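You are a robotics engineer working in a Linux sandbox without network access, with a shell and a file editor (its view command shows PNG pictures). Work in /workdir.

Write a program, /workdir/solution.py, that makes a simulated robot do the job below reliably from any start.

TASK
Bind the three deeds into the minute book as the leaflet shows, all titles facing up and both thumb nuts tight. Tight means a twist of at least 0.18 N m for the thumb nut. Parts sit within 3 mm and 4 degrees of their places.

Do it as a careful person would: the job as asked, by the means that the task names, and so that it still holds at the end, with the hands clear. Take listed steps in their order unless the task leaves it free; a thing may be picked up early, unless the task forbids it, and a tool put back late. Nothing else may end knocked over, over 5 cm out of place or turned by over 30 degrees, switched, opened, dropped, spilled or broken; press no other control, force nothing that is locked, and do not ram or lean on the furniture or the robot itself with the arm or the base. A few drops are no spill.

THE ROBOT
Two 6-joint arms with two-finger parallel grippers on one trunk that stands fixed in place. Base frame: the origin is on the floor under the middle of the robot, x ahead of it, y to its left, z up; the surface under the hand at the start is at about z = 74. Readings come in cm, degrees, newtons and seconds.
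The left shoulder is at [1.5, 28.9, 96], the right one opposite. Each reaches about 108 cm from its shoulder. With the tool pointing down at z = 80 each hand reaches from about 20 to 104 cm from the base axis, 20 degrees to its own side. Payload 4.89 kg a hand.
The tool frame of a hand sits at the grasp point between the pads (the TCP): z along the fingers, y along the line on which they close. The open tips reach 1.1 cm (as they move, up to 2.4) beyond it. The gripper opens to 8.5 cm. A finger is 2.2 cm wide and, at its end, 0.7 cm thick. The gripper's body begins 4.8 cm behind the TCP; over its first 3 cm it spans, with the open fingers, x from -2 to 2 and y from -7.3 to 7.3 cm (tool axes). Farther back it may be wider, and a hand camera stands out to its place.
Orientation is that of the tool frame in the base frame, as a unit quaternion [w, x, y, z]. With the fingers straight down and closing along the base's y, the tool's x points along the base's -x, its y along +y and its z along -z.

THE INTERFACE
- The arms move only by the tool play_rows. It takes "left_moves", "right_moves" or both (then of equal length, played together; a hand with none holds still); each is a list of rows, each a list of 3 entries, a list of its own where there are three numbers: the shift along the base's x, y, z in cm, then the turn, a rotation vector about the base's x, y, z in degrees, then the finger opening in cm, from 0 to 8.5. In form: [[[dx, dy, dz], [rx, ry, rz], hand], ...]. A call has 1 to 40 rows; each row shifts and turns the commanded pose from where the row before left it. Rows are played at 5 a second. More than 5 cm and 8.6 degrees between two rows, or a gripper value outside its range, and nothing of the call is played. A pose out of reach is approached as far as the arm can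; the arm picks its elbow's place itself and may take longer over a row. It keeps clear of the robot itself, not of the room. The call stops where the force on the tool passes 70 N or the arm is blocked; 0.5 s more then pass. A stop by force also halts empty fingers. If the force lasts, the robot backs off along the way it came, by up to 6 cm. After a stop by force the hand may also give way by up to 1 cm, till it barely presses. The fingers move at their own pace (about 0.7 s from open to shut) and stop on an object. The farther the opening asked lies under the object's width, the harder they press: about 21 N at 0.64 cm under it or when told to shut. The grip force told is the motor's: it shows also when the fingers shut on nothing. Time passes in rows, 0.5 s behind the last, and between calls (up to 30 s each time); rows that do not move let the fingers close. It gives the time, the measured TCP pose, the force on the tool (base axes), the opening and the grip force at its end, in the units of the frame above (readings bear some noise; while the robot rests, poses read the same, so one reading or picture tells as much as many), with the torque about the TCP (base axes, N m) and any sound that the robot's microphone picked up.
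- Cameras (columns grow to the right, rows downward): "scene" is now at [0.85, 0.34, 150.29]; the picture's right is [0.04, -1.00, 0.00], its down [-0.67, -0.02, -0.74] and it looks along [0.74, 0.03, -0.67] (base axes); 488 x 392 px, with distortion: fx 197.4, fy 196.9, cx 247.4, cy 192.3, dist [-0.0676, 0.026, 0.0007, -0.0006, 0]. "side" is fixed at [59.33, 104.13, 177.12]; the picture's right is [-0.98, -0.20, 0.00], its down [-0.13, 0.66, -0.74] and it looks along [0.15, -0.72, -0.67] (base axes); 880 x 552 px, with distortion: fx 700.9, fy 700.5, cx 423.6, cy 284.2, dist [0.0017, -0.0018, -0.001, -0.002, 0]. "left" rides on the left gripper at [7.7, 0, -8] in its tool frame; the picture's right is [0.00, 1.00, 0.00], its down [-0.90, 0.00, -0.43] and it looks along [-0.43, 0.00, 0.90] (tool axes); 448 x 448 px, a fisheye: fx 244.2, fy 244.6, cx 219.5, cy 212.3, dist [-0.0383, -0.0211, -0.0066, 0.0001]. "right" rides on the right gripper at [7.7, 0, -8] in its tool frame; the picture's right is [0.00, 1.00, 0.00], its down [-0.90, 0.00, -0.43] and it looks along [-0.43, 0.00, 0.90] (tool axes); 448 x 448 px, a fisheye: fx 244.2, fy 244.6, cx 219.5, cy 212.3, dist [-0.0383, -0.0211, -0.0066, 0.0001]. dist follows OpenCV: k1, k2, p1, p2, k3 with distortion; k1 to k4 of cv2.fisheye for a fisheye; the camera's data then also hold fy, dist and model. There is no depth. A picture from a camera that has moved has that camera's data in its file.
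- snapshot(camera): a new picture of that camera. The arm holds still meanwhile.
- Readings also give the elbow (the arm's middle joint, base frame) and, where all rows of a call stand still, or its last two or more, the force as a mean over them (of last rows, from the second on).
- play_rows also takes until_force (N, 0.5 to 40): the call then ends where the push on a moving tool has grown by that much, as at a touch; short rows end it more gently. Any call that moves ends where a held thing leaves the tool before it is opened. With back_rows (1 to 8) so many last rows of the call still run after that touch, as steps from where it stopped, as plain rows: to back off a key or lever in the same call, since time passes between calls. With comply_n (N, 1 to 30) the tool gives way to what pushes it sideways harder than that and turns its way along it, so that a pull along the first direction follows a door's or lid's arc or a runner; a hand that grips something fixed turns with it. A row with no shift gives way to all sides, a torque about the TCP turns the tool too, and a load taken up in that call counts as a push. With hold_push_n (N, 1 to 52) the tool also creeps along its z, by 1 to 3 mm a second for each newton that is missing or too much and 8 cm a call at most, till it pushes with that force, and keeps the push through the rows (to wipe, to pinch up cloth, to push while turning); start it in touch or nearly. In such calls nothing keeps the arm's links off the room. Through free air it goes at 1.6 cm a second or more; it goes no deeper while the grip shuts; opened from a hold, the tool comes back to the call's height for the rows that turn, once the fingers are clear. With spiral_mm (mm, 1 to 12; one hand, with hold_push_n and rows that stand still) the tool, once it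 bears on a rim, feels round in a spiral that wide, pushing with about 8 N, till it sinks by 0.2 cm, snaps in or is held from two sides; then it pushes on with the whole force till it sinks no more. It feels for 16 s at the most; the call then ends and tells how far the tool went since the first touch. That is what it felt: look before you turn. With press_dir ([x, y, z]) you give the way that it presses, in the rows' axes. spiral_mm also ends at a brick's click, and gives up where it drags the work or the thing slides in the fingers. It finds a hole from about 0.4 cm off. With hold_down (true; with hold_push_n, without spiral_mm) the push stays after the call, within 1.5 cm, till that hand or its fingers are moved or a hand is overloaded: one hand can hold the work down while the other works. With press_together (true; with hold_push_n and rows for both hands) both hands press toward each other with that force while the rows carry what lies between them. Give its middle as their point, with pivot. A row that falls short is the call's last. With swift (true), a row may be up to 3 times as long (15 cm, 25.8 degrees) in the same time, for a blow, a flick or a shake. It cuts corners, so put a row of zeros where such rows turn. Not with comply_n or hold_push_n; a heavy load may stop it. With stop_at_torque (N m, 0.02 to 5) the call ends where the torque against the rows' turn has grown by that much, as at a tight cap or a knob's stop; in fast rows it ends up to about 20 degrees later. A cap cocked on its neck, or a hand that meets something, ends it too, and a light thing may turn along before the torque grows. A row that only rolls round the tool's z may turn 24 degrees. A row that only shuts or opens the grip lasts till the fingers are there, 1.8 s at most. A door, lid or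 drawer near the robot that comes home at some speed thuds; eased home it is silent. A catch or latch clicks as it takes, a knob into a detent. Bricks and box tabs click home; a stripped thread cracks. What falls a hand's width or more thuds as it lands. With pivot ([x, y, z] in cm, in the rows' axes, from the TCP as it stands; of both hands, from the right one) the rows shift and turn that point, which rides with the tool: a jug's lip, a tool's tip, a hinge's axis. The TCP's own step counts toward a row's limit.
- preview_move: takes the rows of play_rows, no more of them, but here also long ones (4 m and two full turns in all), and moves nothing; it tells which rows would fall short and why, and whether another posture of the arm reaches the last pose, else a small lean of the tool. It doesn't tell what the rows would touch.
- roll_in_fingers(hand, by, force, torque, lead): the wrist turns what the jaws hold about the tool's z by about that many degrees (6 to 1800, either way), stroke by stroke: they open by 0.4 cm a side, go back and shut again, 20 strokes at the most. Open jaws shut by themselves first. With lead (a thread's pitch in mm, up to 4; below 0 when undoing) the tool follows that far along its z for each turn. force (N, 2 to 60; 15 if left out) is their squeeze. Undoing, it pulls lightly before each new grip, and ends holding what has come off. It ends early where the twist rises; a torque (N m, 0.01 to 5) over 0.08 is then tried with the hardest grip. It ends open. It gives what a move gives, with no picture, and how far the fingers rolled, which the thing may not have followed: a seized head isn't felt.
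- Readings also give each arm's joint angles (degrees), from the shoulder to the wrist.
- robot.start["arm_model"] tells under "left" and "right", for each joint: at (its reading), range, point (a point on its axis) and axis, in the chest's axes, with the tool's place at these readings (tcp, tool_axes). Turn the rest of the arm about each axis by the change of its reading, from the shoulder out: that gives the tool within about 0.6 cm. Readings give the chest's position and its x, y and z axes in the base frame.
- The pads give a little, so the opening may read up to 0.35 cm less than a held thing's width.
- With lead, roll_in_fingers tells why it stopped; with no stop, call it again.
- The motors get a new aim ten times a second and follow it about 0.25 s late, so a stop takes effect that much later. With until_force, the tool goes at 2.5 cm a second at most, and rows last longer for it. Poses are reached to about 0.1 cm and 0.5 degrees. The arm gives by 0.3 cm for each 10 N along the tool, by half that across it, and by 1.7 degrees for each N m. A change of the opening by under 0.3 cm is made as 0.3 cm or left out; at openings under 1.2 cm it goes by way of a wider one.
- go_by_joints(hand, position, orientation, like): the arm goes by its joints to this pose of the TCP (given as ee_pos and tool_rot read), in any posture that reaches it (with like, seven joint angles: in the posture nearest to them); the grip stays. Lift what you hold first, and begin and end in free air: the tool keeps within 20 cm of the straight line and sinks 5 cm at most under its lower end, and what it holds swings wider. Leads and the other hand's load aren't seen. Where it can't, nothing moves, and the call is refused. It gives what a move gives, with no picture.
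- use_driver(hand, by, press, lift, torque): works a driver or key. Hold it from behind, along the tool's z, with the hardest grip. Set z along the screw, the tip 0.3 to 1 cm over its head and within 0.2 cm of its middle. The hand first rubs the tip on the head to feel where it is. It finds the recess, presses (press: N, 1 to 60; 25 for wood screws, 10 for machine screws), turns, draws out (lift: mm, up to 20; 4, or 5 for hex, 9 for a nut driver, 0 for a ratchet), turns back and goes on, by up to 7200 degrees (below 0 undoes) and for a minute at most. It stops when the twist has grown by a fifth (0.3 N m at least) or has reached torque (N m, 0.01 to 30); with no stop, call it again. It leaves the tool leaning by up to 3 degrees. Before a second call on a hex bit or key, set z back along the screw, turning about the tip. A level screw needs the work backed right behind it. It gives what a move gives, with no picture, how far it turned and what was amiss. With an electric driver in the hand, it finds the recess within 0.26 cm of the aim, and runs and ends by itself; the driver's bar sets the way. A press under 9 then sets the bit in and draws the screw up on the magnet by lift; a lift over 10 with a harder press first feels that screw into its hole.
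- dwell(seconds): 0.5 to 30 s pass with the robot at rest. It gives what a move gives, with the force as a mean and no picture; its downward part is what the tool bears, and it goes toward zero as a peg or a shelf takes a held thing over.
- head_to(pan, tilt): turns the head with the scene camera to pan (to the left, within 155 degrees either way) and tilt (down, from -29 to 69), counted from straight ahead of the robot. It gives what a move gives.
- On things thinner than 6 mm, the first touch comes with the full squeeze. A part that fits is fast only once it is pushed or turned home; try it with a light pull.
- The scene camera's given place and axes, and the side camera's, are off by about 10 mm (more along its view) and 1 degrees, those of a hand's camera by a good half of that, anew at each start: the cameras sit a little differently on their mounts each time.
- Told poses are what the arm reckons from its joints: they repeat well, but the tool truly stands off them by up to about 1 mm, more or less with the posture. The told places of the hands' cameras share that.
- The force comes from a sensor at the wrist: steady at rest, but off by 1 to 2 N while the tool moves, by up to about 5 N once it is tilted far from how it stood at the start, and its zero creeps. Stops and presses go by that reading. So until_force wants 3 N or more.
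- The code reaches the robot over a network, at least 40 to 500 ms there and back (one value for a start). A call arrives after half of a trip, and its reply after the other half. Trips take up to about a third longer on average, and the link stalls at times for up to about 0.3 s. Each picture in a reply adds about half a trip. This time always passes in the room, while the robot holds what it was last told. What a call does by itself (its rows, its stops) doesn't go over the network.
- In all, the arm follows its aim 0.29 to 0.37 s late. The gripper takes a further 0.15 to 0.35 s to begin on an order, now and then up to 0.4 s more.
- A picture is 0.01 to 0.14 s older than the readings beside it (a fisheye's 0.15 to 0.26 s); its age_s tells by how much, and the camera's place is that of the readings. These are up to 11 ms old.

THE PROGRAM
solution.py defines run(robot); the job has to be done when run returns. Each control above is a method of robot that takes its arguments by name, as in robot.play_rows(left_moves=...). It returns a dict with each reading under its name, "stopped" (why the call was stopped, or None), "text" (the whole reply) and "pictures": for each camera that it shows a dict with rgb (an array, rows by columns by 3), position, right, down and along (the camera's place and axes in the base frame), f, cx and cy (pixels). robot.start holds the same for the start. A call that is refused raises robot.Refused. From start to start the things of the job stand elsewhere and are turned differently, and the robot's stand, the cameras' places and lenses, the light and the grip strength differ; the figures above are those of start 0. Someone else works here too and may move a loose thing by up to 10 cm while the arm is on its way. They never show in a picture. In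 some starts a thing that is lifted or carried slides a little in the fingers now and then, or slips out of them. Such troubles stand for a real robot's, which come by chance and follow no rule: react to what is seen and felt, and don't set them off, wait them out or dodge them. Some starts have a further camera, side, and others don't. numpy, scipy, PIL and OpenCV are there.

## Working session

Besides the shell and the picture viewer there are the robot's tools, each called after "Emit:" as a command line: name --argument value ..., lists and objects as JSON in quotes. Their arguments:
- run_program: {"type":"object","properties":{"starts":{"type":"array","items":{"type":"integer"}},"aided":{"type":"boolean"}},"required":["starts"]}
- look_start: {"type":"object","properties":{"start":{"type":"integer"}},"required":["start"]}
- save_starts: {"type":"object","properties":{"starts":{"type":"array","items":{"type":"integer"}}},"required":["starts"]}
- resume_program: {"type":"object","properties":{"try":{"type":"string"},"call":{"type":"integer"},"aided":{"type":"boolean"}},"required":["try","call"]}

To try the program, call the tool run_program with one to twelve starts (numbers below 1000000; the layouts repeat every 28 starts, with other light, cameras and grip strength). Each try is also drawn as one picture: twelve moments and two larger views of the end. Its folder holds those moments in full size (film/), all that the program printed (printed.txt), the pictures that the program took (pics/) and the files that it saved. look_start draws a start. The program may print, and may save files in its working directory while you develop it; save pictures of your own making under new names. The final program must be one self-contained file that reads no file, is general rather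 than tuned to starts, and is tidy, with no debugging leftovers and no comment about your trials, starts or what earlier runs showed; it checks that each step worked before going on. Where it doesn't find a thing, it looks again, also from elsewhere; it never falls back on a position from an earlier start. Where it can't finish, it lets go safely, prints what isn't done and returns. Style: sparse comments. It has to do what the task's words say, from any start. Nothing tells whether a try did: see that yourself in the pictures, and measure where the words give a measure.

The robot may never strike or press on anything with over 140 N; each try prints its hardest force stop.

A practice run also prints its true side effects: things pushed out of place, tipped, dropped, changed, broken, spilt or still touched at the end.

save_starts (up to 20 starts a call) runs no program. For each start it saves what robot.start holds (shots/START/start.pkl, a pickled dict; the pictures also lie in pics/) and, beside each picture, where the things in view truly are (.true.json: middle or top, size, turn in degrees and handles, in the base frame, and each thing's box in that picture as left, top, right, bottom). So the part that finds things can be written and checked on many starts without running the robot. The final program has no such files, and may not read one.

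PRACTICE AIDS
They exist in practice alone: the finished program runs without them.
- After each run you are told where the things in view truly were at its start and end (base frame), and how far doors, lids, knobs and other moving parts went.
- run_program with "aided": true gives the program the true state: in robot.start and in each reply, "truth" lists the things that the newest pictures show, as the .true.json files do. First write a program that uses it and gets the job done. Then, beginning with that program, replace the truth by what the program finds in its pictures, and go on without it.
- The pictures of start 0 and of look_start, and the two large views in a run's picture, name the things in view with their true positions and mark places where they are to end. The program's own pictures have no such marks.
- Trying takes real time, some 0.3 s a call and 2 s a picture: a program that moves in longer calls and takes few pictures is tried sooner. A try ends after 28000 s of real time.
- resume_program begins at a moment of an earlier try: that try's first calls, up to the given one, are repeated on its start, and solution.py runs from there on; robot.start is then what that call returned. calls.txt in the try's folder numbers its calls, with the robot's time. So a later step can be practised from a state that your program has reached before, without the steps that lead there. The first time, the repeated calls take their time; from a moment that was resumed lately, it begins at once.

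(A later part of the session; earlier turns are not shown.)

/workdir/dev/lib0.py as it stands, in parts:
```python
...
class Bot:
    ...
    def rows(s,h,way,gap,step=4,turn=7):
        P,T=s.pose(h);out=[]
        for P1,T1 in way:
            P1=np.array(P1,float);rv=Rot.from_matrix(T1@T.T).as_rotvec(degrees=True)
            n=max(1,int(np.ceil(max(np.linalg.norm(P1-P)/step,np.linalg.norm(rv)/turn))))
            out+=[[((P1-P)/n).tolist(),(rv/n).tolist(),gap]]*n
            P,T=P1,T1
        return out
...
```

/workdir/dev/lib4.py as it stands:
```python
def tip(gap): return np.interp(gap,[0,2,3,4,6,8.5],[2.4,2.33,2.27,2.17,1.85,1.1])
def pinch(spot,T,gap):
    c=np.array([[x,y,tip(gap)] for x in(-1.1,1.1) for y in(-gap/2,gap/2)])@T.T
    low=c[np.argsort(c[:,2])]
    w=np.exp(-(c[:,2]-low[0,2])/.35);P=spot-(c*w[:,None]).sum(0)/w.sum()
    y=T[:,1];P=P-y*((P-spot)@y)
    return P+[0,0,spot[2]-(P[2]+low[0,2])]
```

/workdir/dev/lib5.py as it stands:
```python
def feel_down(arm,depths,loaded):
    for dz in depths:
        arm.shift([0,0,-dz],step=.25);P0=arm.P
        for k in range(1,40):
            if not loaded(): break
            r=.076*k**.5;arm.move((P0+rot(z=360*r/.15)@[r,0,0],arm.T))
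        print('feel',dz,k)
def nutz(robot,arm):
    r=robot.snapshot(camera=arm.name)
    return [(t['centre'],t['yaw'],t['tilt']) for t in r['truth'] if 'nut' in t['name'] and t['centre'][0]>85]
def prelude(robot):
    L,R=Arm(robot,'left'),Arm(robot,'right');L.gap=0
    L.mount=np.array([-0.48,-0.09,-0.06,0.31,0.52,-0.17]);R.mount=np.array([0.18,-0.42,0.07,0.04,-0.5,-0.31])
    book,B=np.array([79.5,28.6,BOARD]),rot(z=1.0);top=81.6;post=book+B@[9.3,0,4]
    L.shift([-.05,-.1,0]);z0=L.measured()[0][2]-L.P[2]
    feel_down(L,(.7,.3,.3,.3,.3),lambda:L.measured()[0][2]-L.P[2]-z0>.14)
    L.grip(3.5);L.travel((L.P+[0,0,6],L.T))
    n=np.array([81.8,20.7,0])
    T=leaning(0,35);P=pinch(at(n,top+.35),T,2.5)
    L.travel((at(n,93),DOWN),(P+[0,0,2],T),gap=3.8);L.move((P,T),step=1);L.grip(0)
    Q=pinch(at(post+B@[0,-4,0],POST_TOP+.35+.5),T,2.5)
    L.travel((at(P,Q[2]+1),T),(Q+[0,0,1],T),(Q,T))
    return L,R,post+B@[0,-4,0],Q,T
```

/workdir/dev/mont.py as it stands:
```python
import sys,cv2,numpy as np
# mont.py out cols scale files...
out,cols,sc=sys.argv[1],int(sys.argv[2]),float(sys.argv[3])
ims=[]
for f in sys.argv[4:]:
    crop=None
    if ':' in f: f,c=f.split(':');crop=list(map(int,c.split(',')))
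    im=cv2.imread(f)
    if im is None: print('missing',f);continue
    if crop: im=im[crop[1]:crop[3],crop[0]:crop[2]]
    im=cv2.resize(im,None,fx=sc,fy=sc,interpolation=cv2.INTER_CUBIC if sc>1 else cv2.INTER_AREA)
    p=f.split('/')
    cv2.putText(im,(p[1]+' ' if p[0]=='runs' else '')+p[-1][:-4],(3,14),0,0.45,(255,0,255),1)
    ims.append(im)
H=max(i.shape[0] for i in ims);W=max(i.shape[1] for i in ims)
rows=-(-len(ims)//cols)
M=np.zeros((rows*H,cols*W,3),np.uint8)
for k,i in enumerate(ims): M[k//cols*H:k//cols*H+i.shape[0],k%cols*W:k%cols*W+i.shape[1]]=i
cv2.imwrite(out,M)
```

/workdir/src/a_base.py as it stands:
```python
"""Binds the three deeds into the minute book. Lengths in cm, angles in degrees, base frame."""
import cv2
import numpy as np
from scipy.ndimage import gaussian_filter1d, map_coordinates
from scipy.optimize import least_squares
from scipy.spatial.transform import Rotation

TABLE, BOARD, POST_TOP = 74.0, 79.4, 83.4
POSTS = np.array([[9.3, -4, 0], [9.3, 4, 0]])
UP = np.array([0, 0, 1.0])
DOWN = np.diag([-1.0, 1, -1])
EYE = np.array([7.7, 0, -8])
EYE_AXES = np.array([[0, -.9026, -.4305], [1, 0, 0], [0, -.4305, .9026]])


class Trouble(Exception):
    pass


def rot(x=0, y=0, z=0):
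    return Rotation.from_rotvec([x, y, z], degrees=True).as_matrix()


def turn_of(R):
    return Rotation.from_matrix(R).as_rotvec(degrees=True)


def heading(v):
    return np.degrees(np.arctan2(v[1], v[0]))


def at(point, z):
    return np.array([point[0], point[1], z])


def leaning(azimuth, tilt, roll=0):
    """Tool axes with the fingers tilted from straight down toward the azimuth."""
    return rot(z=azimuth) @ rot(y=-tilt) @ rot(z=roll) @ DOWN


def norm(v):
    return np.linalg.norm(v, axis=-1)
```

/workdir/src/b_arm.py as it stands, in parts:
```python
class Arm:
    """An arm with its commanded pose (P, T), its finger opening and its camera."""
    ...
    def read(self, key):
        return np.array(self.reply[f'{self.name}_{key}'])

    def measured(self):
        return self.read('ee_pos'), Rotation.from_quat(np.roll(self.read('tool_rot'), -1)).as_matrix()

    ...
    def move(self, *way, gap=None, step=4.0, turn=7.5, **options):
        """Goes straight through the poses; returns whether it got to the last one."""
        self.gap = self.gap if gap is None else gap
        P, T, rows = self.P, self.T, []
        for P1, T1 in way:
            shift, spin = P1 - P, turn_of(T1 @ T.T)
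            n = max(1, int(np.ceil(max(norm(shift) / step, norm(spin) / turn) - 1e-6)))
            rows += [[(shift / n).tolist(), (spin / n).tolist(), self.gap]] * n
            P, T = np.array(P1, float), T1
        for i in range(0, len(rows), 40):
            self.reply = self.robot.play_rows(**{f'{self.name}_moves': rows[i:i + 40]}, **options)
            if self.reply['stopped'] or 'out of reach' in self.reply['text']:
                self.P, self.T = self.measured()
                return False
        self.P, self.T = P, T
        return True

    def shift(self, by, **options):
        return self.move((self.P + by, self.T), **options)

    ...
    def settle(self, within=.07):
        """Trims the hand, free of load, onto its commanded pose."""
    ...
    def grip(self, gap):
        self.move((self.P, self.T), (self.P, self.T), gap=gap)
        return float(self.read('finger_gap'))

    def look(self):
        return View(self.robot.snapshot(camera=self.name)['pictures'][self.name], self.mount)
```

```bash
cd /workdir; python3 - <<'EOF'
s=open('src/b_arm.py').read()
a=s.index("        P, T, rows = self.P");b=s.index("        for i in range(0, len(rows)")
s=s[:a]+'''        (P, T), (P0, T0), rows = (self.P, self.T), (self.P, self.T), []
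        for P1, T1 in way:
            spin = turn_of(T1 @ T0.T)
            n = max(1, int(np.ceil(max(norm(P1 - P0) / step, norm(spin) / turn) - 1e-6)))
            for k in np.arange(1, n + 1) / n:
                by = np.round(P0 + k * (P1 - P0) - P, 2)
                about = np.round(turn_of(rot(*k * spin) @ T0 @ T.T), 1)
                rows.append([by.tolist(), about.tolist(), self.gap])
                P, T = P + by, rot(*about) @ T
            P0, T0 = P1, T1
'''+s[b:]
open('src/b_arm.py','w').write(s)
EOF
cat > dev/e14.py <<'EOF'
def run(robot):
    VERB[0]=0
    L,R,p,Q,T=prelude(robot);print(nutz(robot,L));VERB[0]=1
    Q=Q+[-.13,-.05,0];p=p+[-.05,-.05,0]
    L.move((Q,T));L.move((Q+[0,0,-.9],T),step=.25)
    def about(a,dz=0,per=8):
        P,T=L.P,L.T;n=int(np.ceil(abs(a)/per))
        return [(at(p,0)+rot(z=a*k/n)@(P-at(p,0))+[0,0,dz*k/n],rot(z=a*k/n)@T) for k in range(1,n+1)]
    L.move(*about(-40),turn=8.5);print(nutz(robot,L))
    L.shift([0,0,.6],step=.2);print('pull',nutz(robot,L));L.shift([0,0,-.4],step=.2)
    L.grip(3.3);L.move(*about(40),turn=8.5)
    C=pinch(at(p,82.85),T,2.5)+[.2,0,0];L.move((C,T));L.grip(0);L.look('n');L.grip(3.3)
    for A,n,Lh in ((.6,8,1.1),(.7,8,1.1),(.7,8,1.1),(.7,6,1.3),(.7,8,1.1),(.7,8,1.1)):
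        way=[(C+[Lh*np.cos(t),A*np.clip(1.6*np.sin(t),-1,1),0],T) for t in np.arange(0,4*n+1)*2*np.pi/n]
        L.move(*way,(C,T));print(A,n,nutz(robot,L))
    L.look('n')
    for s in range(8):
        L.move(*about(40 if s==0 else 80),turn=8.5);L.grip(0)
        ok=L.move(*about(-80,per=4),turn=8.5,stop_at_torque=.25);print(nutz(robot,L))
        if not ok: break
        L.grip(3.3)
    L.grip(0);print(L.reply['text'])
    for k in range(12):
        L.move(*about(-3),turn=8.5);print(nutz(robot,L))
    L.grip(3.3);print(nutz(robot,L))
EOF
cat src/a_base.py src/b_arm.py src/c_view.py src/d_marks.py dev/dbg.py dev/lib3.py dev/lib4.py dev/lib5.py dev/e14.py > solution.py
```

```text
(no output)
```

Emit:
resume_program --try "016_start30" --call 221 --aided true

```text
start 30: the program ran to its end; ended at 615 s after 121 calls; force stops 0; side effects: none; picture: runs/019_start30/film.png
truly, at the start (base frame, cm): yellow punched deed middle [75.4, -2.9, 85.5], turned -5.0 degrees; green punched deed middle [81.1, 58.4, 85.5], turned 177.0 degrees; blue punched deed middle [76.2, 6.1, 85.5], turned -5.0 degrees; red book cover middle [81.5, 67.4, 86.0], turned 177.0 degrees; clamp bar middle [63.9, 30.1, 74.5], turned -86.0 degrees; thumb nut middle [73.7, 48.6, 74.8], turned -57.0 degrees; thumb nut middle [58.2, 20.3, 74.8], turned -66.0 degrees; back board middle [79.5, 28.6, 81.2], turned -89.0 degrees; deed holder middle [81.3, 62.9, 77.0], turned -93.0 degrees; deed holder middle [75.8, 1.6, 77.0], turned -95.0 degrees
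truly, at the end (base frame, cm): yellow punched deed middle [79.5, 28.6, 79.7], turned -89.0 degrees; green punched deed middle [79.5, 28.6, 80.3], turned -89.0 degrees; blue punched deed middle [79.4, 28.7, 80.9], turned -89.0 degrees; red book cover middle [79.5, 28.7, 81.4], turned -90.0 degrees; clamp bar middle [88.6, 28.7, 82.1], turned -89.0 degrees; thumb nut middle [88.7, 24.8, 83.4], turned -74.0 degrees; back board middle [79.5, 28.7, 81.2], turned -89.0 degrees; leaflet middle [113.3, 34.9, 87.3], turned -95.0 degrees; deed holder middle [75.8, 1.6, 77.0], turned -95.0 degrees; deed holder middle [81.3, 62.9, 77.0], turned -93.0 degrees
.3]
right_mean force: [-0.81, -0.01, 0.16]
right_torque: [0.0, -0.1, 0.0]
right_finger_gap: 1.2
right_grip_force: 0.1
right_joint angles: [-24.8, -1.7, 0.0, 95.1, 93.4, 89.9, -24.9]
right_elbow: [5.21, -40.81, 138.5]
left joints allow a turn about the tool's z of: [130.0, -210.0]
chest position: [0.02, 0.01, 95.99]
chest axes: [[1.0, 0.0, 0.0], [0.0, 1.0, 0.0], [0.0, 0.0, 1.0]]
head pan, tilt: [20.8, 42.8]
stops so far: 1, the hardest at 124 N
t=598 l [88.59 24.88 85.38] dP [-0.03 -0.02  0.02] dR [-0.1 -0.   0.7] F [0.3, 0.8, 0.1] M [-0.07, 0.19, 0.07] g 2.49 32.1 
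[([88.8, 24.7, 83.4], -65.0, 0)]
t=600 l [88.6  24.89 85.37] dP [-0.03 -0.02  0.01] dR [-0.1  0.   0.7] F [0.7, 0.1, -0.1] M [-0.07, 0.17, 0.13] g 2.49 32.1 
[([88.8, 24.7, 83.4], -68.0, 0)]
t=601 l [88.62 24.9  85.37] dP [-0.02 -0.02  0.01] dR [-0.2 -0.   0.4] F [0.6, -0.1, -0.2] M [-0.18, 0.23, 0.09] g 2.49 31.8 
[([88.8, 24.7, 83.4], -71.0, 0)]
t=602 l [88.64 24.9  85.37] dP [-0.01 -0.03  0.01] dR [-0.1  0.1  0.7] F [1.3, -0.5, 0.1] M [-0.19, 0.15, 0.07] g 2.49 32.2 
[([88.8, 24.7, 83.4], -73.0, 0)]
t=604 l [88.66 24.92 85.34] dP [-0.   -0.02 -0.02] dR [-0.2  0.1  0.7] F [0.3, -0.1, 0.3] M [-0.19, 0.2, 0.01] g 2.49 32.0 
[([88.8, 24.7, 83.4], -73.0, 0)]
t=605 l [88.68 24.91 85.34] dP [ 0.01 -0.04 -0.02] dR [-0.1  0.   0.3] F [0.7, 0.2, 0.5] M [-0.15, 0.18, 0.0] g 2.49 31.9 
[([88.8, 24.7, 83.4], -73.0, 0)]
t=606 l [88.69 24.91 85.34] dP [ 0.01 -0.05 -0.02] dR [-0.1 -0.2  0.7] F [2.0, -2.3, 0.1] M [-0.14, 0.13, 0.12] g 2.49 31.5 
[([88.8, 24.7, 83.4], -73.0, 0)]
t=608 l [88.71 24.88 85.34] dP [ 0.02 -0.09 -0.02] dR [-0.1 -0.4  0.4] F [3.4, -1.6, -0.1] M [-0.1, 0.09, 0.1] g 2.49 31.2 
[([88.8, 24.7, 83.4], -73.0, 0)]
t=609 l [88.72 24.86 85.35] dP [ 0.02 -0.12 -0.01] dR [-0.3 -0.1  0.4] F [2.3, -2.0, 0.0] M [-0.23, 0.15, 0.05] g 2.49 31.5 
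[([88.8, 24.7, 83.4], -74.0, 0)]
t=610 l [88.73 24.83 85.36] dP [ 0.02 -0.16  0.  ] dR [-0.5 -0.3  0.7] F [3.8, -2.9, 0.1] M [-0.28, 0.03, 0.09] g 2.49 31.8 
[([88.8, 24.7, 83.4], -74.0, 0)]
t=611 l [88.74 24.81 85.37] dP [ 0.02 -0.19  0.01] dR [-0.5 -0.4  0.4] F [3.3, -4.4, 0.2] M [-0.26, 0.13, 0.07] g 2.49 31.9 
[([88.8, 24.7, 83.4], -74.0, 0)]
t=613 l [88.76 24.79 85.39] dP [ 0.02 -0.21  0.03] dR [-0.4 -0.3  0.2] F [2.8, -4.2, -0.2] M [-0.32, 0.01, -0.02] g 2.49 32.0 
[([88.7, 24.8, 83.4], -74.0, 0)]
t=615 l [88.76 24.8  85.39] dP [ 0.02 -0.2   0.03] dR [-0.4 -0.3  0.2] F [1.1, 0.9, -0.6] M [-0.22, 0.11, -0.13] g 3.36 0.1 
[([88.7, 24.8, 83.4], -74.0, 0)]
```

```bash
cd /workdir; R=runs/$(ls runs | tail -1); cut -c1-240 $R/printed.txt | head -48
```

```text
feel 0.7 2
feel 0.3 1
feel 0.3 1
feel 0.3 6
feel 0.3 10
[([88.9, 24.7, 84.7], -65.0, 0)]
t=446 l [88.27 24.7  86.69] dP [-0.   -0.01 -0.07] dR [ 0.  -0.1 -0.1] F [1.2, 0.8, 0.0] M [-0.1, 0.18, -0.09] g 2.49 31.6 
t=448 l [88.28 24.74 86.08] dP [0.01 0.03 0.22] dR [ 0.  -0.2 -0.1] F [0.5, 0.8, 4.6] M [-0.1, 0.27, -0.07] g 2.49 31.6 
t=450 l [88.39 25.08 86.05] dP [-0.01  0.02  0.19] dR [-0.2 -0.3  0.3] F [1.5, 1.0, 3.5] M [-0.22, 0.18, -0.17] g 2.49 31.8 
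[([88.8, 24.7, 84.0], -105.0, 0)]
t=451 l [88.39 25.07 86.07] dP [-0.01  0.01 -0.39] dR [-0.1  0.   0.1] F [-0.2, 2.2, -10.1] M [-0.12, 0.17, -0.18] g 2.49 32.5 
pull [([88.8, 24.7, 84.0], -105.0, 0)]
t=453 l [88.45 25.07 86.06] dP [0.05 0.01 0.  ] dR [-0.2 -0.1  0.1] F [1.6, 1.3, -2.5] M [-0.08, 0.34, -0.16] g 2.49 31.9 
t=454 l [88.32 25.03 86.08] dP [-0.08 -0.03  0.02] dR [-0.2 -0.2  0.1] F [1.7, 1.3, -0.1] M [-0.17, 0.2, -0.21] g 3.33 0.0 
t=456 l [88.23 24.71 86.06] dP [-0.04 -0.    0.  ] dR [-0.3 -0.2  0.2] F [2.1, 1.1, 0.1] M [-0.12, 0.26, -0.13] g 3.33 0.1 
t=457 l [88.54 24.72 85.35] dP [-0.01  0.01 -0.01] dR [-0.2 -0.1  0.1] F [1.5, 1.1, 0.5] M [-0.11, 0.22, -0.1] g 3.33 0.0 
t=459 l [88.54 24.73 85.36] dP [-0.01  0.02  0.  ] dR [-0.2 -0.1  0.1] F [1.4, 1.3, 0.5] M [-0.1, 0.21, -0.1] g 2.49 31.9 
t=461 l [88.54 24.73 85.36] dP [-0.01  0.02  0.  ] dR [-0.2 -0.1  0.1] F [1.4, 1.0, 0.4] M [-0.12, 0.2, -0.1] g 3.33 0.1 
t=469 l [88.5  24.71 85.34] dP [-0.05 -0.   -0.02] dR [-0.2 -0.2  0.1] F [1.3, 0.7, 0.1] M [-0.07, 0.19, -0.1] g 3.36 0.1 
0.6 8 [([88.8, 24.7, 83.9], 1.0, 0)]
t=476 l [88.55 24.75 85.37] dP [-0.    0.04  0.01] dR [-0.2 -0.2  0.1] F [1.8, 0.5, -0.3] M [-0.04, 0.2, -0.06] g 3.36 0.0 
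0.7 8 [([88.8, 24.7, 83.8], 126.0, 0)]
t=484 l [88.53 24.74 85.37] dP [-0.02  0.03  0.01] dR [-0.2 -0.2  0.1] F [2.1, 0.3, 0.3] M [-0.03, 0.26, -0.05] g 3.36 0.0 
0.7 8 [([88.8, 24.7, 83.8], -106.0, 0)]
t=491 l [88.55 24.68 85.35] dP [-0.   -0.03 -0.01] dR [-0.2 -0.2  0.1] F [2.0, 0.5, 0.3] M [-0.07, 0.24, -0.08] g 3.36 0.1 
0.7 6 [([88.8, 24.7, 83.7], -9.0, 0)]
t=498 l [88.53 24.69 85.37] dP [-0.02 -0.02  0.01] dR [-0.2 -0.2  0.1] F [1.9, 0.5, 0.6] M [-0.04, 0.28, -0.08] g 3.36 0.1 
0.7 8 [([88.8, 24.7, 83.6], 71.0, 0)]
t=506 l [88.5  24.7  85.36] dP [-0.05 -0.01  0.  ] dR [-0.2 -0.2  0.1] F [2.2, 0.4, 0.7] M [-0.03, 0.32, -0.07] g 3.36 0.1 
0.7 8 [([88.8, 24.7, 83.6], -165.0, 0)]
t=509 l [88.59 24.54 85.37] dP [-0.02 -0.    0.01] dR [ 0.3 -0.2  0.1] F [0.7, 0.1, 0.5] M [-0.03, 0.13, 0.01] g 3.36 0.0 
t=510 l [88.58 24.53 85.37] dP [-0.03 -0.01  0.01] dR [ 0.3 -0.2  0.1] F [0.7, -0.5, 0.4] M [-0.02, 0.09, 0.0] g 2.49 32.0 
t=515 l [88.58 24.94 85.34] dP [-0.03  0.05 -0.02] dR [-0.4 -0.2  0.3] F [1.5, 0.2, -0.3] M [-0.18, 0.09, -0.16] g 2.49 31.8 
[([88.8, 24.7, 83.5], 115.0, 0)]
t=517 l [88.58 24.94 85.34] dP [-0.03  0.05 -0.02] dR [-0.4 -0.2  0.3] F [1.4, 1.2, -0.4] M [-0.18, 0.13, -0.19] g 3.33 0.1 
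t=520 l [88.61 24.54 85.37] dP [-0.   -0.    0.01] dR [ 0.1 -0.1  0. ] F [0.8, -0.1, 0.6] M [-0.02, 0.15, 0.02] g 3.33 0.0 
t=522 l [88.6  24.54 85.37] dP [-0.01 -0.    0.01] dR [ 0.1 -0.1  0. ] F [0.3, 0.0, 0.5] M [-0.02, 0.12, 0.02] g 2.49 31.3 
t=526 l [88.6  24.93 85.34] dP [-0.01  0.04 -0.02] dR [-0.1 -0.3  0. ] F [5.4, 0.4, -0.1] M [-0.13, 0.21, -0.15] g 2.49 31.3 
[([88.8, 24.7, 83.5], 35.0, 0)]
t=528 l [88.59 24.93 85.35] dP [-0.02  0.04 -0.01] dR [-0.1 -0.3  0. ] F [2.0, 0.7, -0.2] M [-0.13, 0.23, -0.19] g 3.36 0.0 
t=531 l [88.62 24.56 85.32] dP [ 0.01  0.02 -0.04] dR [-0.  -0.1 -0.1] F [0.4, 0.0, 1.0] M [-0.05, 0.11, 0.01] g 3.36 0.1 
t=533 l [88.61 24.56 85.33] dP [-0.    0.02 -0.03] dR [-0.  -0.1 -0.1] F [0.5, 0.0, 1.1] M [-0.06, 0.1, -0.01] g 2.49 31.6 
t=538 l [88.56 24.91 85.31] dP [-0.05  0.02 -0.05] dR [-0.2 -0.3  0.1] F [2.6, 0.3, 0.2] M [-0.1, 0.17, -0.14] g 2.49 32.3 
[([88.8, 24.7, 83.5], -45.0, 0)]
t=540 l [88.56 24.91 85.31] dP [-0.05  0.02 -0.05] dR [-0.2 -0.3  0. ] F [1.7, 1.0, -0.2] M [-0.14, 0.19, -0.17] g 3.28 0.1 
t=542 l [88.63 24.52 85.36] dP [ 0.02 -0.02  0.  ] dR [ 0.1  0.  -0. ] F [0.1, -0.8, 0.8] M [0.05, 0.06, 0.01] g 3.28 0.0 
t=544 l [88.62 24.53 85.35] dP [ 0.01 -0.01 -0.01] dR [ 0.3  0.1 -0.2] F [-0.1, -0.6, 0.9] M [0.05, 0.08, 0.03] g 2.49 31.9 
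t=549 l [88.61 24.91 85.31] dP [-0.    0.02 -0.05] dR [-0.2 -0.3  0.3] F [2.1, 0.6, 0.0] M [-0.18, 0.18, -0.17] g 2.49 31.8 
```

```bash
cd /workdir; R=runs/019_start30; cut -c1-330 $R/printed.txt | sed -n 49,72p | grep -v 'g 3\.'; python3 dev/mont.py w/m.png 2 3 $R/v000n.png:120,160,320,320 $R/v001n.png:120,160,320,320
```

```text
[([88.8, 24.7, 83.5], -124.0, 0)]
t=555 l [88.57 24.53 85.36] dP [-0.04 -0.01  0.  ] dR [ 0.  -0.1  0. ] F [0.3, -0.5, 0.6] M [-0.03, 0.05, -0.03] g 2.49 31.9 
t=560 l [88.59 24.91 85.33] dP [-0.02  0.02 -0.03] dR [-0.1  0.1  0. ] F [1.0, 0.0, 0.4] M [-0.05, 0.24, -0.12] g 2.49 31.3 
[([88.8, 24.7, 83.4], 156.0, 0)]
t=567 l [88.58 24.55 85.36] dP [-0.03  0.01  0.  ] dR [ 0.2 -0.2  0.1] F [0.4, -0.8, 0.7] M [-0.03, 0.03, 0.0] g 2.49 31.5 
t=572 l [88.58 24.93 85.35] dP [-0.03  0.04 -0.01] dR [-0.2 -0.4  0.2] F [1.3, -0.4, 0.3] M [0.01, 0.22, -0.15] g 2.49 31.3 
[([88.8, 24.7, 83.4], 76.0, 0)]
t=578 l [88.54 24.55 85.38] dP [-0.07  0.01  0.02] dR [ 0.2 -0.2  0.2] F [1.4, -0.9, 1.0] M [0.02, 0.14, 0.05] g 2.49 31.4 
t=583 l [88.58 24.91 85.35] dP [-0.03  0.02 -0.01] dR [-0.  -0.4 -0. ] F [1.1, 0.3, 0.2] M [-0.03, 0.22, -0.13] g 2.49 31.6 
[([88.8, 24.7, 83.4], -4.0, 0)]
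t=589 l [88.56 24.52 85.39] dP [-0.05 -0.02  0.03] dR [ 0.2 -0.2  0.2] F [0.6, -1.0, 1.1] M [-0.06, -0.01, -0.04] g 2.52 31.9 
t=594 l [88.59 24.86 85.37] dP [-0.02 -0.03  0.01] dR [-0.1 -0.   0.4] F [2.0, 0.1, 0.8] M [-0.11, 0.26, 0.04] g 2.49 31.3 
[([88.8, 24.7, 83.4], -63.0, 0)]
t=598 l [88.59 24.87 85.38] dP [-0.02 -0.02  0.02] dR [-0.1 -0.1  0.3] F [1.6, 1.6, 0.4] M [-0.07, 0.11, -0.15] g 2.49 31.5 
time: 597.5
```

View /workdir/w/m.png

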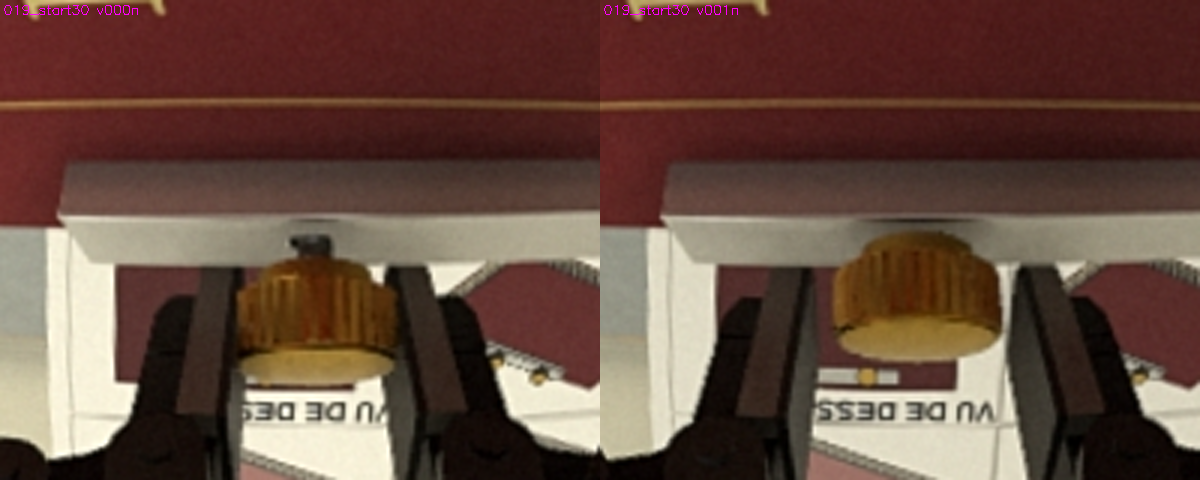

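```bash
cd /workdir; grep -n ' 58[0-9]\.' runs/019_start30/calls.txt; cat > dev/lib6.py <<'EOF'
def setup(robot):
    global L,p
    L=Arm(robot,'left');L.gap=0;p=np.array([88.8,24.72,83.4])
def about(a,per=8):
    P,T=L.P,L.T;n=int(np.ceil(abs(a)/per))
    return [(at(p,0)+rot(z=a*k/n)@(P-at(p,0)),rot(z=a*k/n)@T) for k in range(1,n+1)]
def yaw():
    r=L.robot.snapshot(camera='side')
    return [t['yaw'] for t in r['truth'] if 'nut' in t['name'] and t['centre'][0]>85]
def yaw0(): return [t['yaw'] for t in L.reply.get('truth') or [] if 'nut' in t['name'] and t['centre'][0]>85]
def mz(n=4):
    m=[L.read('torque')[2]]
    for i in range(n): L.reply=L.robot.dwell(seconds=.5);m.append(L.read('torque')[2])
    return np.array(m)
def goto(T,z=82.85,gap=3.3):
    L.grip(gap);P=pinch(at(p,z),T,2.5);L.move((P,T));L.settle(.1)
def undo(T):
    goto(T);L.grip(0);L.move(*about(50,per=6));print('undone',yaw())
EOF
cat > dev/e15.py <<'EOF'
def run(robot):
    VERB[0]=0;setup(robot)
    goto(leaning(40,0));L.grip(0);print('base',mz(8).round(2),yaw(),L.read('grip_force'))
    for k in range(22):
        L.move(*about(-4));m=mz(2);print(k,m.round(2),m.mean().round(3),yaw0(),L.read('contact_force'))
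    print('vertical hard',yaw())
    undo(leaning(-25,0));goto(leaning(40,0));L.grip(2.38);print(L.read('grip_force'));L.move(*about(-80,per=4));print('vertical weak',yaw(),L.read('grip_force'))
    undo(leaning(-25,0));goto(leaning(40,35));L.grip(2.38);print(L.read('grip_force'));L.move(*about(-80,per=4));print('tilted weak',yaw(),L.read('grip_force'))
    L.grip(3.3);T=leaning(30,35)
    for F in (20,30,45):
        L.move((pinch(at(p,84.7)+[0,0,0],T,1.9),T));L.grip(1.9);L.move((L.P+[0,0,-1],T),step=.2,until_force=5)
        L.move((L.P,T),(L.P,T),(L.P,T),(L.P,T),*about(-50,per=3),hold_push_n=F,press_dir=[0,0,-1]);print('top',F,yaw(),L.read('contact_force'),L.read('torque'),L.read('finger_gap'),L.reply['stopped'],L.reply['text'][-200:])
        L.P,L.T=L.measured();L.move((at(L.P,87.5),L.T))
    L.move((L.P,DOWN));goto(DOWN)
    r=robot.roll_in_fingers(hand='left',by=90,force=60,torque=.45,lead=1);print(r['text'][-500:],yaw())
EOF
cat src/a_base.py src/b_arm.py src/c_view.py src/d_marks.py dev/dbg.py dev/lib4.py dev/lib6.py dev/e15.py > solution.py
```

```text
308:308 583.0 s play_rows
309:309 583.1 s snapshot
310:310 584.6 s play_rows
311:311 587.5 s play_rows
312:312 589.1 s play_rows
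```

Emit:
resume_program --try "019_start30" --call 308 --aided true

```text
start 30: the program ran to its end; ended at 766 s after 128 calls; force stops 0; side effects: mb nut1 is still touched; picture: runs/020_start30/film.png
truly, at the start (base frame, cm): yellow punched deed middle [75.4, -2.9, 85.5], turned -5.0 degrees; green punched deed middle [81.1, 58.4, 85.5], turned 177.0 degrees; blue punched deed middle [76.2, 6.1, 85.5], turned -5.0 degrees; red book cover middle [81.5, 67.4, 86.0], turned 177.0 degrees; clamp bar middle [63.9, 30.1, 74.5], turned -86.0 degrees; thumb nut middle [73.7, 48.6, 74.8], turned -57.0 degrees; thumb nut middle [58.2, 20.3, 74.8], turned -66.0 degrees; back board middle [79.5, 28.6, 81.2], turned -89.0 degrees; deed holder middle [81.3, 62.9, 77.0], turned -93.0 degrees; deed holder middle [75.8, 1.6, 77.0], turned -95.0 degrees
truly, at the end (base frame, cm): yellow punched deed middle [79.6, 28.7, 79.7], turned -89.0 degrees; green punched deed middle [79.6, 28.7, 80.3], turned -89.0 degrees; blue punched deed middle [79.5, 28.7, 80.9], turned -89.0 degrees; red book cover middle [79.6, 28.7, 81.4], turned -90.0 degrees; clamp bar middle [88.8, 28.8, 82.1], turned -89.0 degrees; thumb nut middle [73.8, 48.1, 74.8], turned -58.0 degrees; thumb nut middle [88.9, 24.9, 83.4], turned -45.0 degrees; back board middle [79.6, 28.7, 81.2], turned -89.0 degrees; leaflet middle [113.3, 34.9, 87.3], turned -95.0 degrees; deed holder middle [75.8, 1.6, 77.0], turned -95.0 degrees; deed holder middle [81.3, 62.9, 77.0], turned -93.0 degrees
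 measured one']
tilted weak [-44.0] 2.1
t=720 l [88.37 24.47 86.76] dP [0. 0. 0.] dR [0. 0. 0.] F [0.8, -0.3, 2.2] M [-0.03, 0.17, 0.03] g 1.96 0.4 q [  9  49   0  75 153 111  33] ["stopped in row 5 (left hand): the force on the tool changed by as much as was asked; the commanded pose now lies on the row's line, as far along as the tool got"]
top 20 [-44.0] [-0.6  0.2 20.3] [-0.13  0.19 -0.08] 1.6 None f: [150.0, -190.0]
chest position: [-0.06, 0.01, 95.99]
chest axes: [[1.0, 0.0, 0.0006], [0.0, 1.0, 0.0002], [-0.0006, -0.0002, 1.0]]
head pan, tilt: [20.8, 42.8]
stops so far: 1, the hardest at 124 N
t=732 l [88.48 24.51 86.74] dP [0. 0. 0.] dR [0. 0. 0.] F [0.8, 0.4, 2.2] M [-0.01, 0.14, 0.01] g 1.93 0.1 q [  9  49   0  75 152 110  33] ["stopped in row 3 (left hand): the force on the tool changed by as much as was asked; the commanded pose now lies on the row's line, as far along as the tool got"]
top 30 [-54.0] [ 0.4  2.  30.7] [-0.17  0.   -0.06] 1.57 None : [150.0, -190.0]
chest position: [-0.09, -0.03, 95.99]
chest axes: [[1.0, 0.0, 0.0009], [0.0, 1.0, 0.0002], [-0.0009, -0.0002, 1.0]]
head pan, tilt: [20.8, 42.8]
stops so far: 1, the hardest at 124 N
t=744 l [88.35 24.37 86.82] dP [0. 0. 0.] dR [0. 0. 0.] F [0.9, -0.7, 4.3] M [-0.04, 0.06, -0.02] g 1.48 0.1 q [  9  49   0  75 152 111  34] ["stopped in row 4 (left hand): the force on the tool changed by as much as was asked; the commanded pose now lies on the row's line, as far along as the tool got"]
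top 45 [-39.0] [-6.5 -3.3 33. ] [-0.49  0.35 -0.16] 2.72 None of: [150.0, -190.0]
chest position: [-0.1, -0.05, 96.0]
chest axes: [[1.0, 0.0, 0.0013], [0.0, 1.0, 0.0004], [-0.0013, -0.0004, 1.0]]
head pan, tilt: [20.8, 42.8]
stops so far: 1, the hardest at 124 N
t=764 l [88.87 24.63 85.12] dP [0. 0. 0.] dR [0. 0. 0.] F [1.0, -1.0, 2.6] M [-0.13, 0.15, -0.01] g 3.67 0.1 q [  3  57   0  48 105  90   3] ['stopped in row 1 (left hand): the held thing left the tool; the commanded pose is now the measured one']
ght_contact_force: [-0.4, 0.0, -0.2]
right_mean force: [-0.24, 0.1, -0.15]
right_torque: [-0.01, -0.04, 0.01]
right_finger_gap: 1.2
right_grip_force: 0.0
right_joint angles: [-24.8, -1.7, 0.0, 95.1, 93.4, 89.9, -24.9]
right_elbow: [5.21, -40.81, 138.5]
chest position: [-0.02, -0.01, 96.01]
chest axes: [[1.0, 0.0, 0.0002], [0.0, 1.0, 0.0001], [-0.0002, -0.0001, 1.0]]
head pan, tilt: [20.8, 42.8]
stops so far: 1, the hardest at 124 N
fingers rolled: 0.0
strokes: 0
stopped: the grip shut on nothing [-45.0]
```

```bash
cd /workdir; ls runs | tail -2
```

```text
019_start30
020_start30
```

```bash
cd /workdir && cat runs/020_start30/printed.txt | head -150; ls; ls src dev
```

```text
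base [ 0.    0.    0.    0.01  0.    0.01  0.   -0.01  0.  ] [-4.0] 31.6
0 [0.02 0.01 0.  ] 0.01 [-8.0] [ 0.3 -0.1  0.9]
1 [0.02 0.   0.  ] 0.007 [-12.0] [0.3 0.6 0.6]
2 [ 0.03  0.01 -0.01] 0.01 [-16.0] [ 0.6  0.1 -0.1]
3 [0.04 0.02 0.01] 0.023 [-20.0] [ 0.3 -0.1  0.4]
4 [0.06 0.05 0.02] 0.043 [-24.0] [0.  0.2 0.7]
5 [0.04 0.   0.02] 0.02 [-28.0] [ 0.1  0.5 -0.1]
6 [0.07 0.02 0.02] 0.037 [-32.0] [0.6 0.3 0.2]
7 [0.08 0.04 0.02] 0.047 [-36.0] [0.9 0.9 0.5]
8 [0.1  0.04 0.03] 0.057 [-40.0] [0.5 0.5 0.4]
9 [0.12 0.09 0.04] 0.083 [-44.0] [-0.3  0.7  0.2]
10 [0.14 0.11 0.08] 0.11 [-48.0] [0.2 0.4 0.5]
11 [0.16 0.08 0.06] 0.1 [-52.0] [0.3 0.3 0.2]
12 [0.14 0.08 0.04] 0.087 [-55.0] [-0.1  0.1  0.6]
13 [0.15 0.08 0.03] 0.087 [-55.0] [ 0.5 -0.5  0.9]
14 [ 0.1  -0.01 -0.02] 0.023 [-55.0] [ 0.4  0.  -0.2]
15 [ 0.06 -0.02 -0.05] -0.003 [-55.0] [0.1 0.2 0.5]
16 [0.08 0.08 0.01] 0.057 [-55.0] [0.2 0.1 0.5]
17 [0.17 0.08 0.02] 0.09 [-56.0] [ 0.4 -0.2 -0.1]
18 [0.19 0.06 0.08] 0.11 [-60.0] [0.8 0.4 0.4]
19 [0.21 0.08 0.07] 0.12 [-63.0] [0.1 0.1 0.2]
20 [0.24 0.11 0.06] 0.137 [-66.0] [-1.  -0.1  0. ]
21 [0.3  0.21 0.16] 0.223 [-70.0] [0.6 0.4 0.4]
vertical hard [-70.0]
undone [-42.0]
1.8
vertical weak [-56.0] 2.3
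undone [-5.0]
17.7
t=712 l [88.42 24.93 85.38] dP [0. 0. 0.] dR [0. 0. 0.] F [2.1, 1.0, 0.0] M [-0.16, 0.21, -0.18] g 2.49 2.1 q [ -3  47   0  83 161  72 -27] ['stopped in row 18 (left hand): the held thing left the tool; the commanded pose is now the measured one']
tilted weak [-44.0] 2.1
t=720 l [88.37 24.47 86.76] dP [0. 0. 0.] dR [0. 0. 0.] F [0.8, -0.3, 2.2] M [-0.03, 0.17, 0.03] g 1.96 0.4 q [  9  49   0  75 153 111  33] ["stopped in row 5 (left hand): the force on the tool changed by as much as was asked; the commanded pose now lies on the row's line, as far along as the tool got"]
top 20 [-44.0] [-0.6  0.2 20.3] [-0.13  0.19 -0.08] 1.6 None f: [150.0, -190.0]
chest position: [-0.06, 0.01, 95.99]
chest axes: [[1.0, 0.0, 0.0006], [0.0, 1.0, 0.0002], [-0.0006, -0.0002, 1.0]]
head pan, tilt: [20.8, 42.8]
stops so far: 1, the hardest at 124 N
t=732 l [88.48 24.51 86.74] dP [0. 0. 0.] dR [0. 0. 0.] F [0.8, 0.4, 2.2] M [-0.01, 0.14, 0.01] g 1.93 0.1 q [  9  49   0  75 152 110  33] ["stopped in row 3 (left hand): the force on the tool changed by as much as was asked; the commanded pose now lies on the row's line, as far along as the tool got"]
top 30 [-54.0] [ 0.4  2.  30.7] [-0.17  0.   -0.06] 1.57 None : [150.0, -190.0]
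chest position: [-0.09, -0.03, 95.99]
chest axes: [[1.0, 0.0, 0.0009], [0.0, 1.0, 0.0002], [-0.0009, -0.0002, 1.0]]
head pan, tilt: [20.8, 42.8]
stops so far: 1, the hardest at 124 N
t=744 l [88.35 24.37 86.82] dP [0. 0. 0.] dR [0. 0. 0.] F [0.9, -0.7, 4.3] M [-0.04, 0.06, -0.02] g 1.48 0.1 q [  9  49   0  75 152 111  34] ["stopped in row 4 (left hand): the force on the tool changed by as much as was asked; the commanded pose now lies on the row's line, as far along as the tool got"]
top 45 [-39.0] [-6.5 -3.3 33. ] [-0.49  0.35 -0.16] 2.72 None of: [150.0, -190.0]
chest position: [-0.1, -0.05, 96.0]
chest axes: [[1.0, 0.0, 0.0013], [0.0, 1.0, 0.0004], [-0.0013, -0.0004, 1.0]]
head pan, tilt: [20.8, 42.8]
stops so far: 1, the hardest at 124 N
t=764 l [88.87 24.63 85.12] dP [0. 0. 0.] dR [0. 0. 0.] F [1.0, -1.0, 2.6] M [-0.13, 0.15, -0.01] g 3.67 0.1 q [  3  57   0  48 105  90   3] ['stopped in row 1 (left hand): the held thing left the tool; the commanded pose is now the measured one']
ght_contact_force: [-0.4, 0.0, -0.2]
right_mean force: [-0.24, 0.1, -0.15]
right_torque: [-0.01, -0.04, 0.01]
right_finger_gap: 1.2
right_grip_force: 0.0
right_joint angles: [-24.8, -1.7, 0.0, 95.1, 93.4, 89.9, -24.9]
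right_elbow: [5.21, -40.81, 138.5]
chest position: [-0.02, -0.01, 96.01]
chest axes: [[1.0, 0.0, 0.0002], [0.0, 1.0, 0.0001], [-0.0002, -0.0001, 1.0]]
head pan, tilt: [20.8, 42.8]
stops so far: 1, the hardest at 124 N
fingers rolled: 0.0
strokes: 0
stopped: the grip shut on nothing [-45.0]
dev
pics
runs
shots
solution.py
src
start0
w
dev:
dbg.py
e1.py
e10.py
e11.py
e12.py
e13.py
e14.py
e15.py
e2.py
e3.py
e4.py
e5.py
e6.py
e7.py
e8.py
e9.py
ik0.py
kin.py
lay.py
lib0.py
lib1.py
lib2.py
lib3.py
lib4.py
lib5.py
lib6.py
mont.py
rect.py
t1.py
t2.py
t3.py
t4.py
t5.py
t6.py
t7.py
t8.py
vis0.py

src:
a_base.py
b_arm.py
c_view.py
d_marks.py
```

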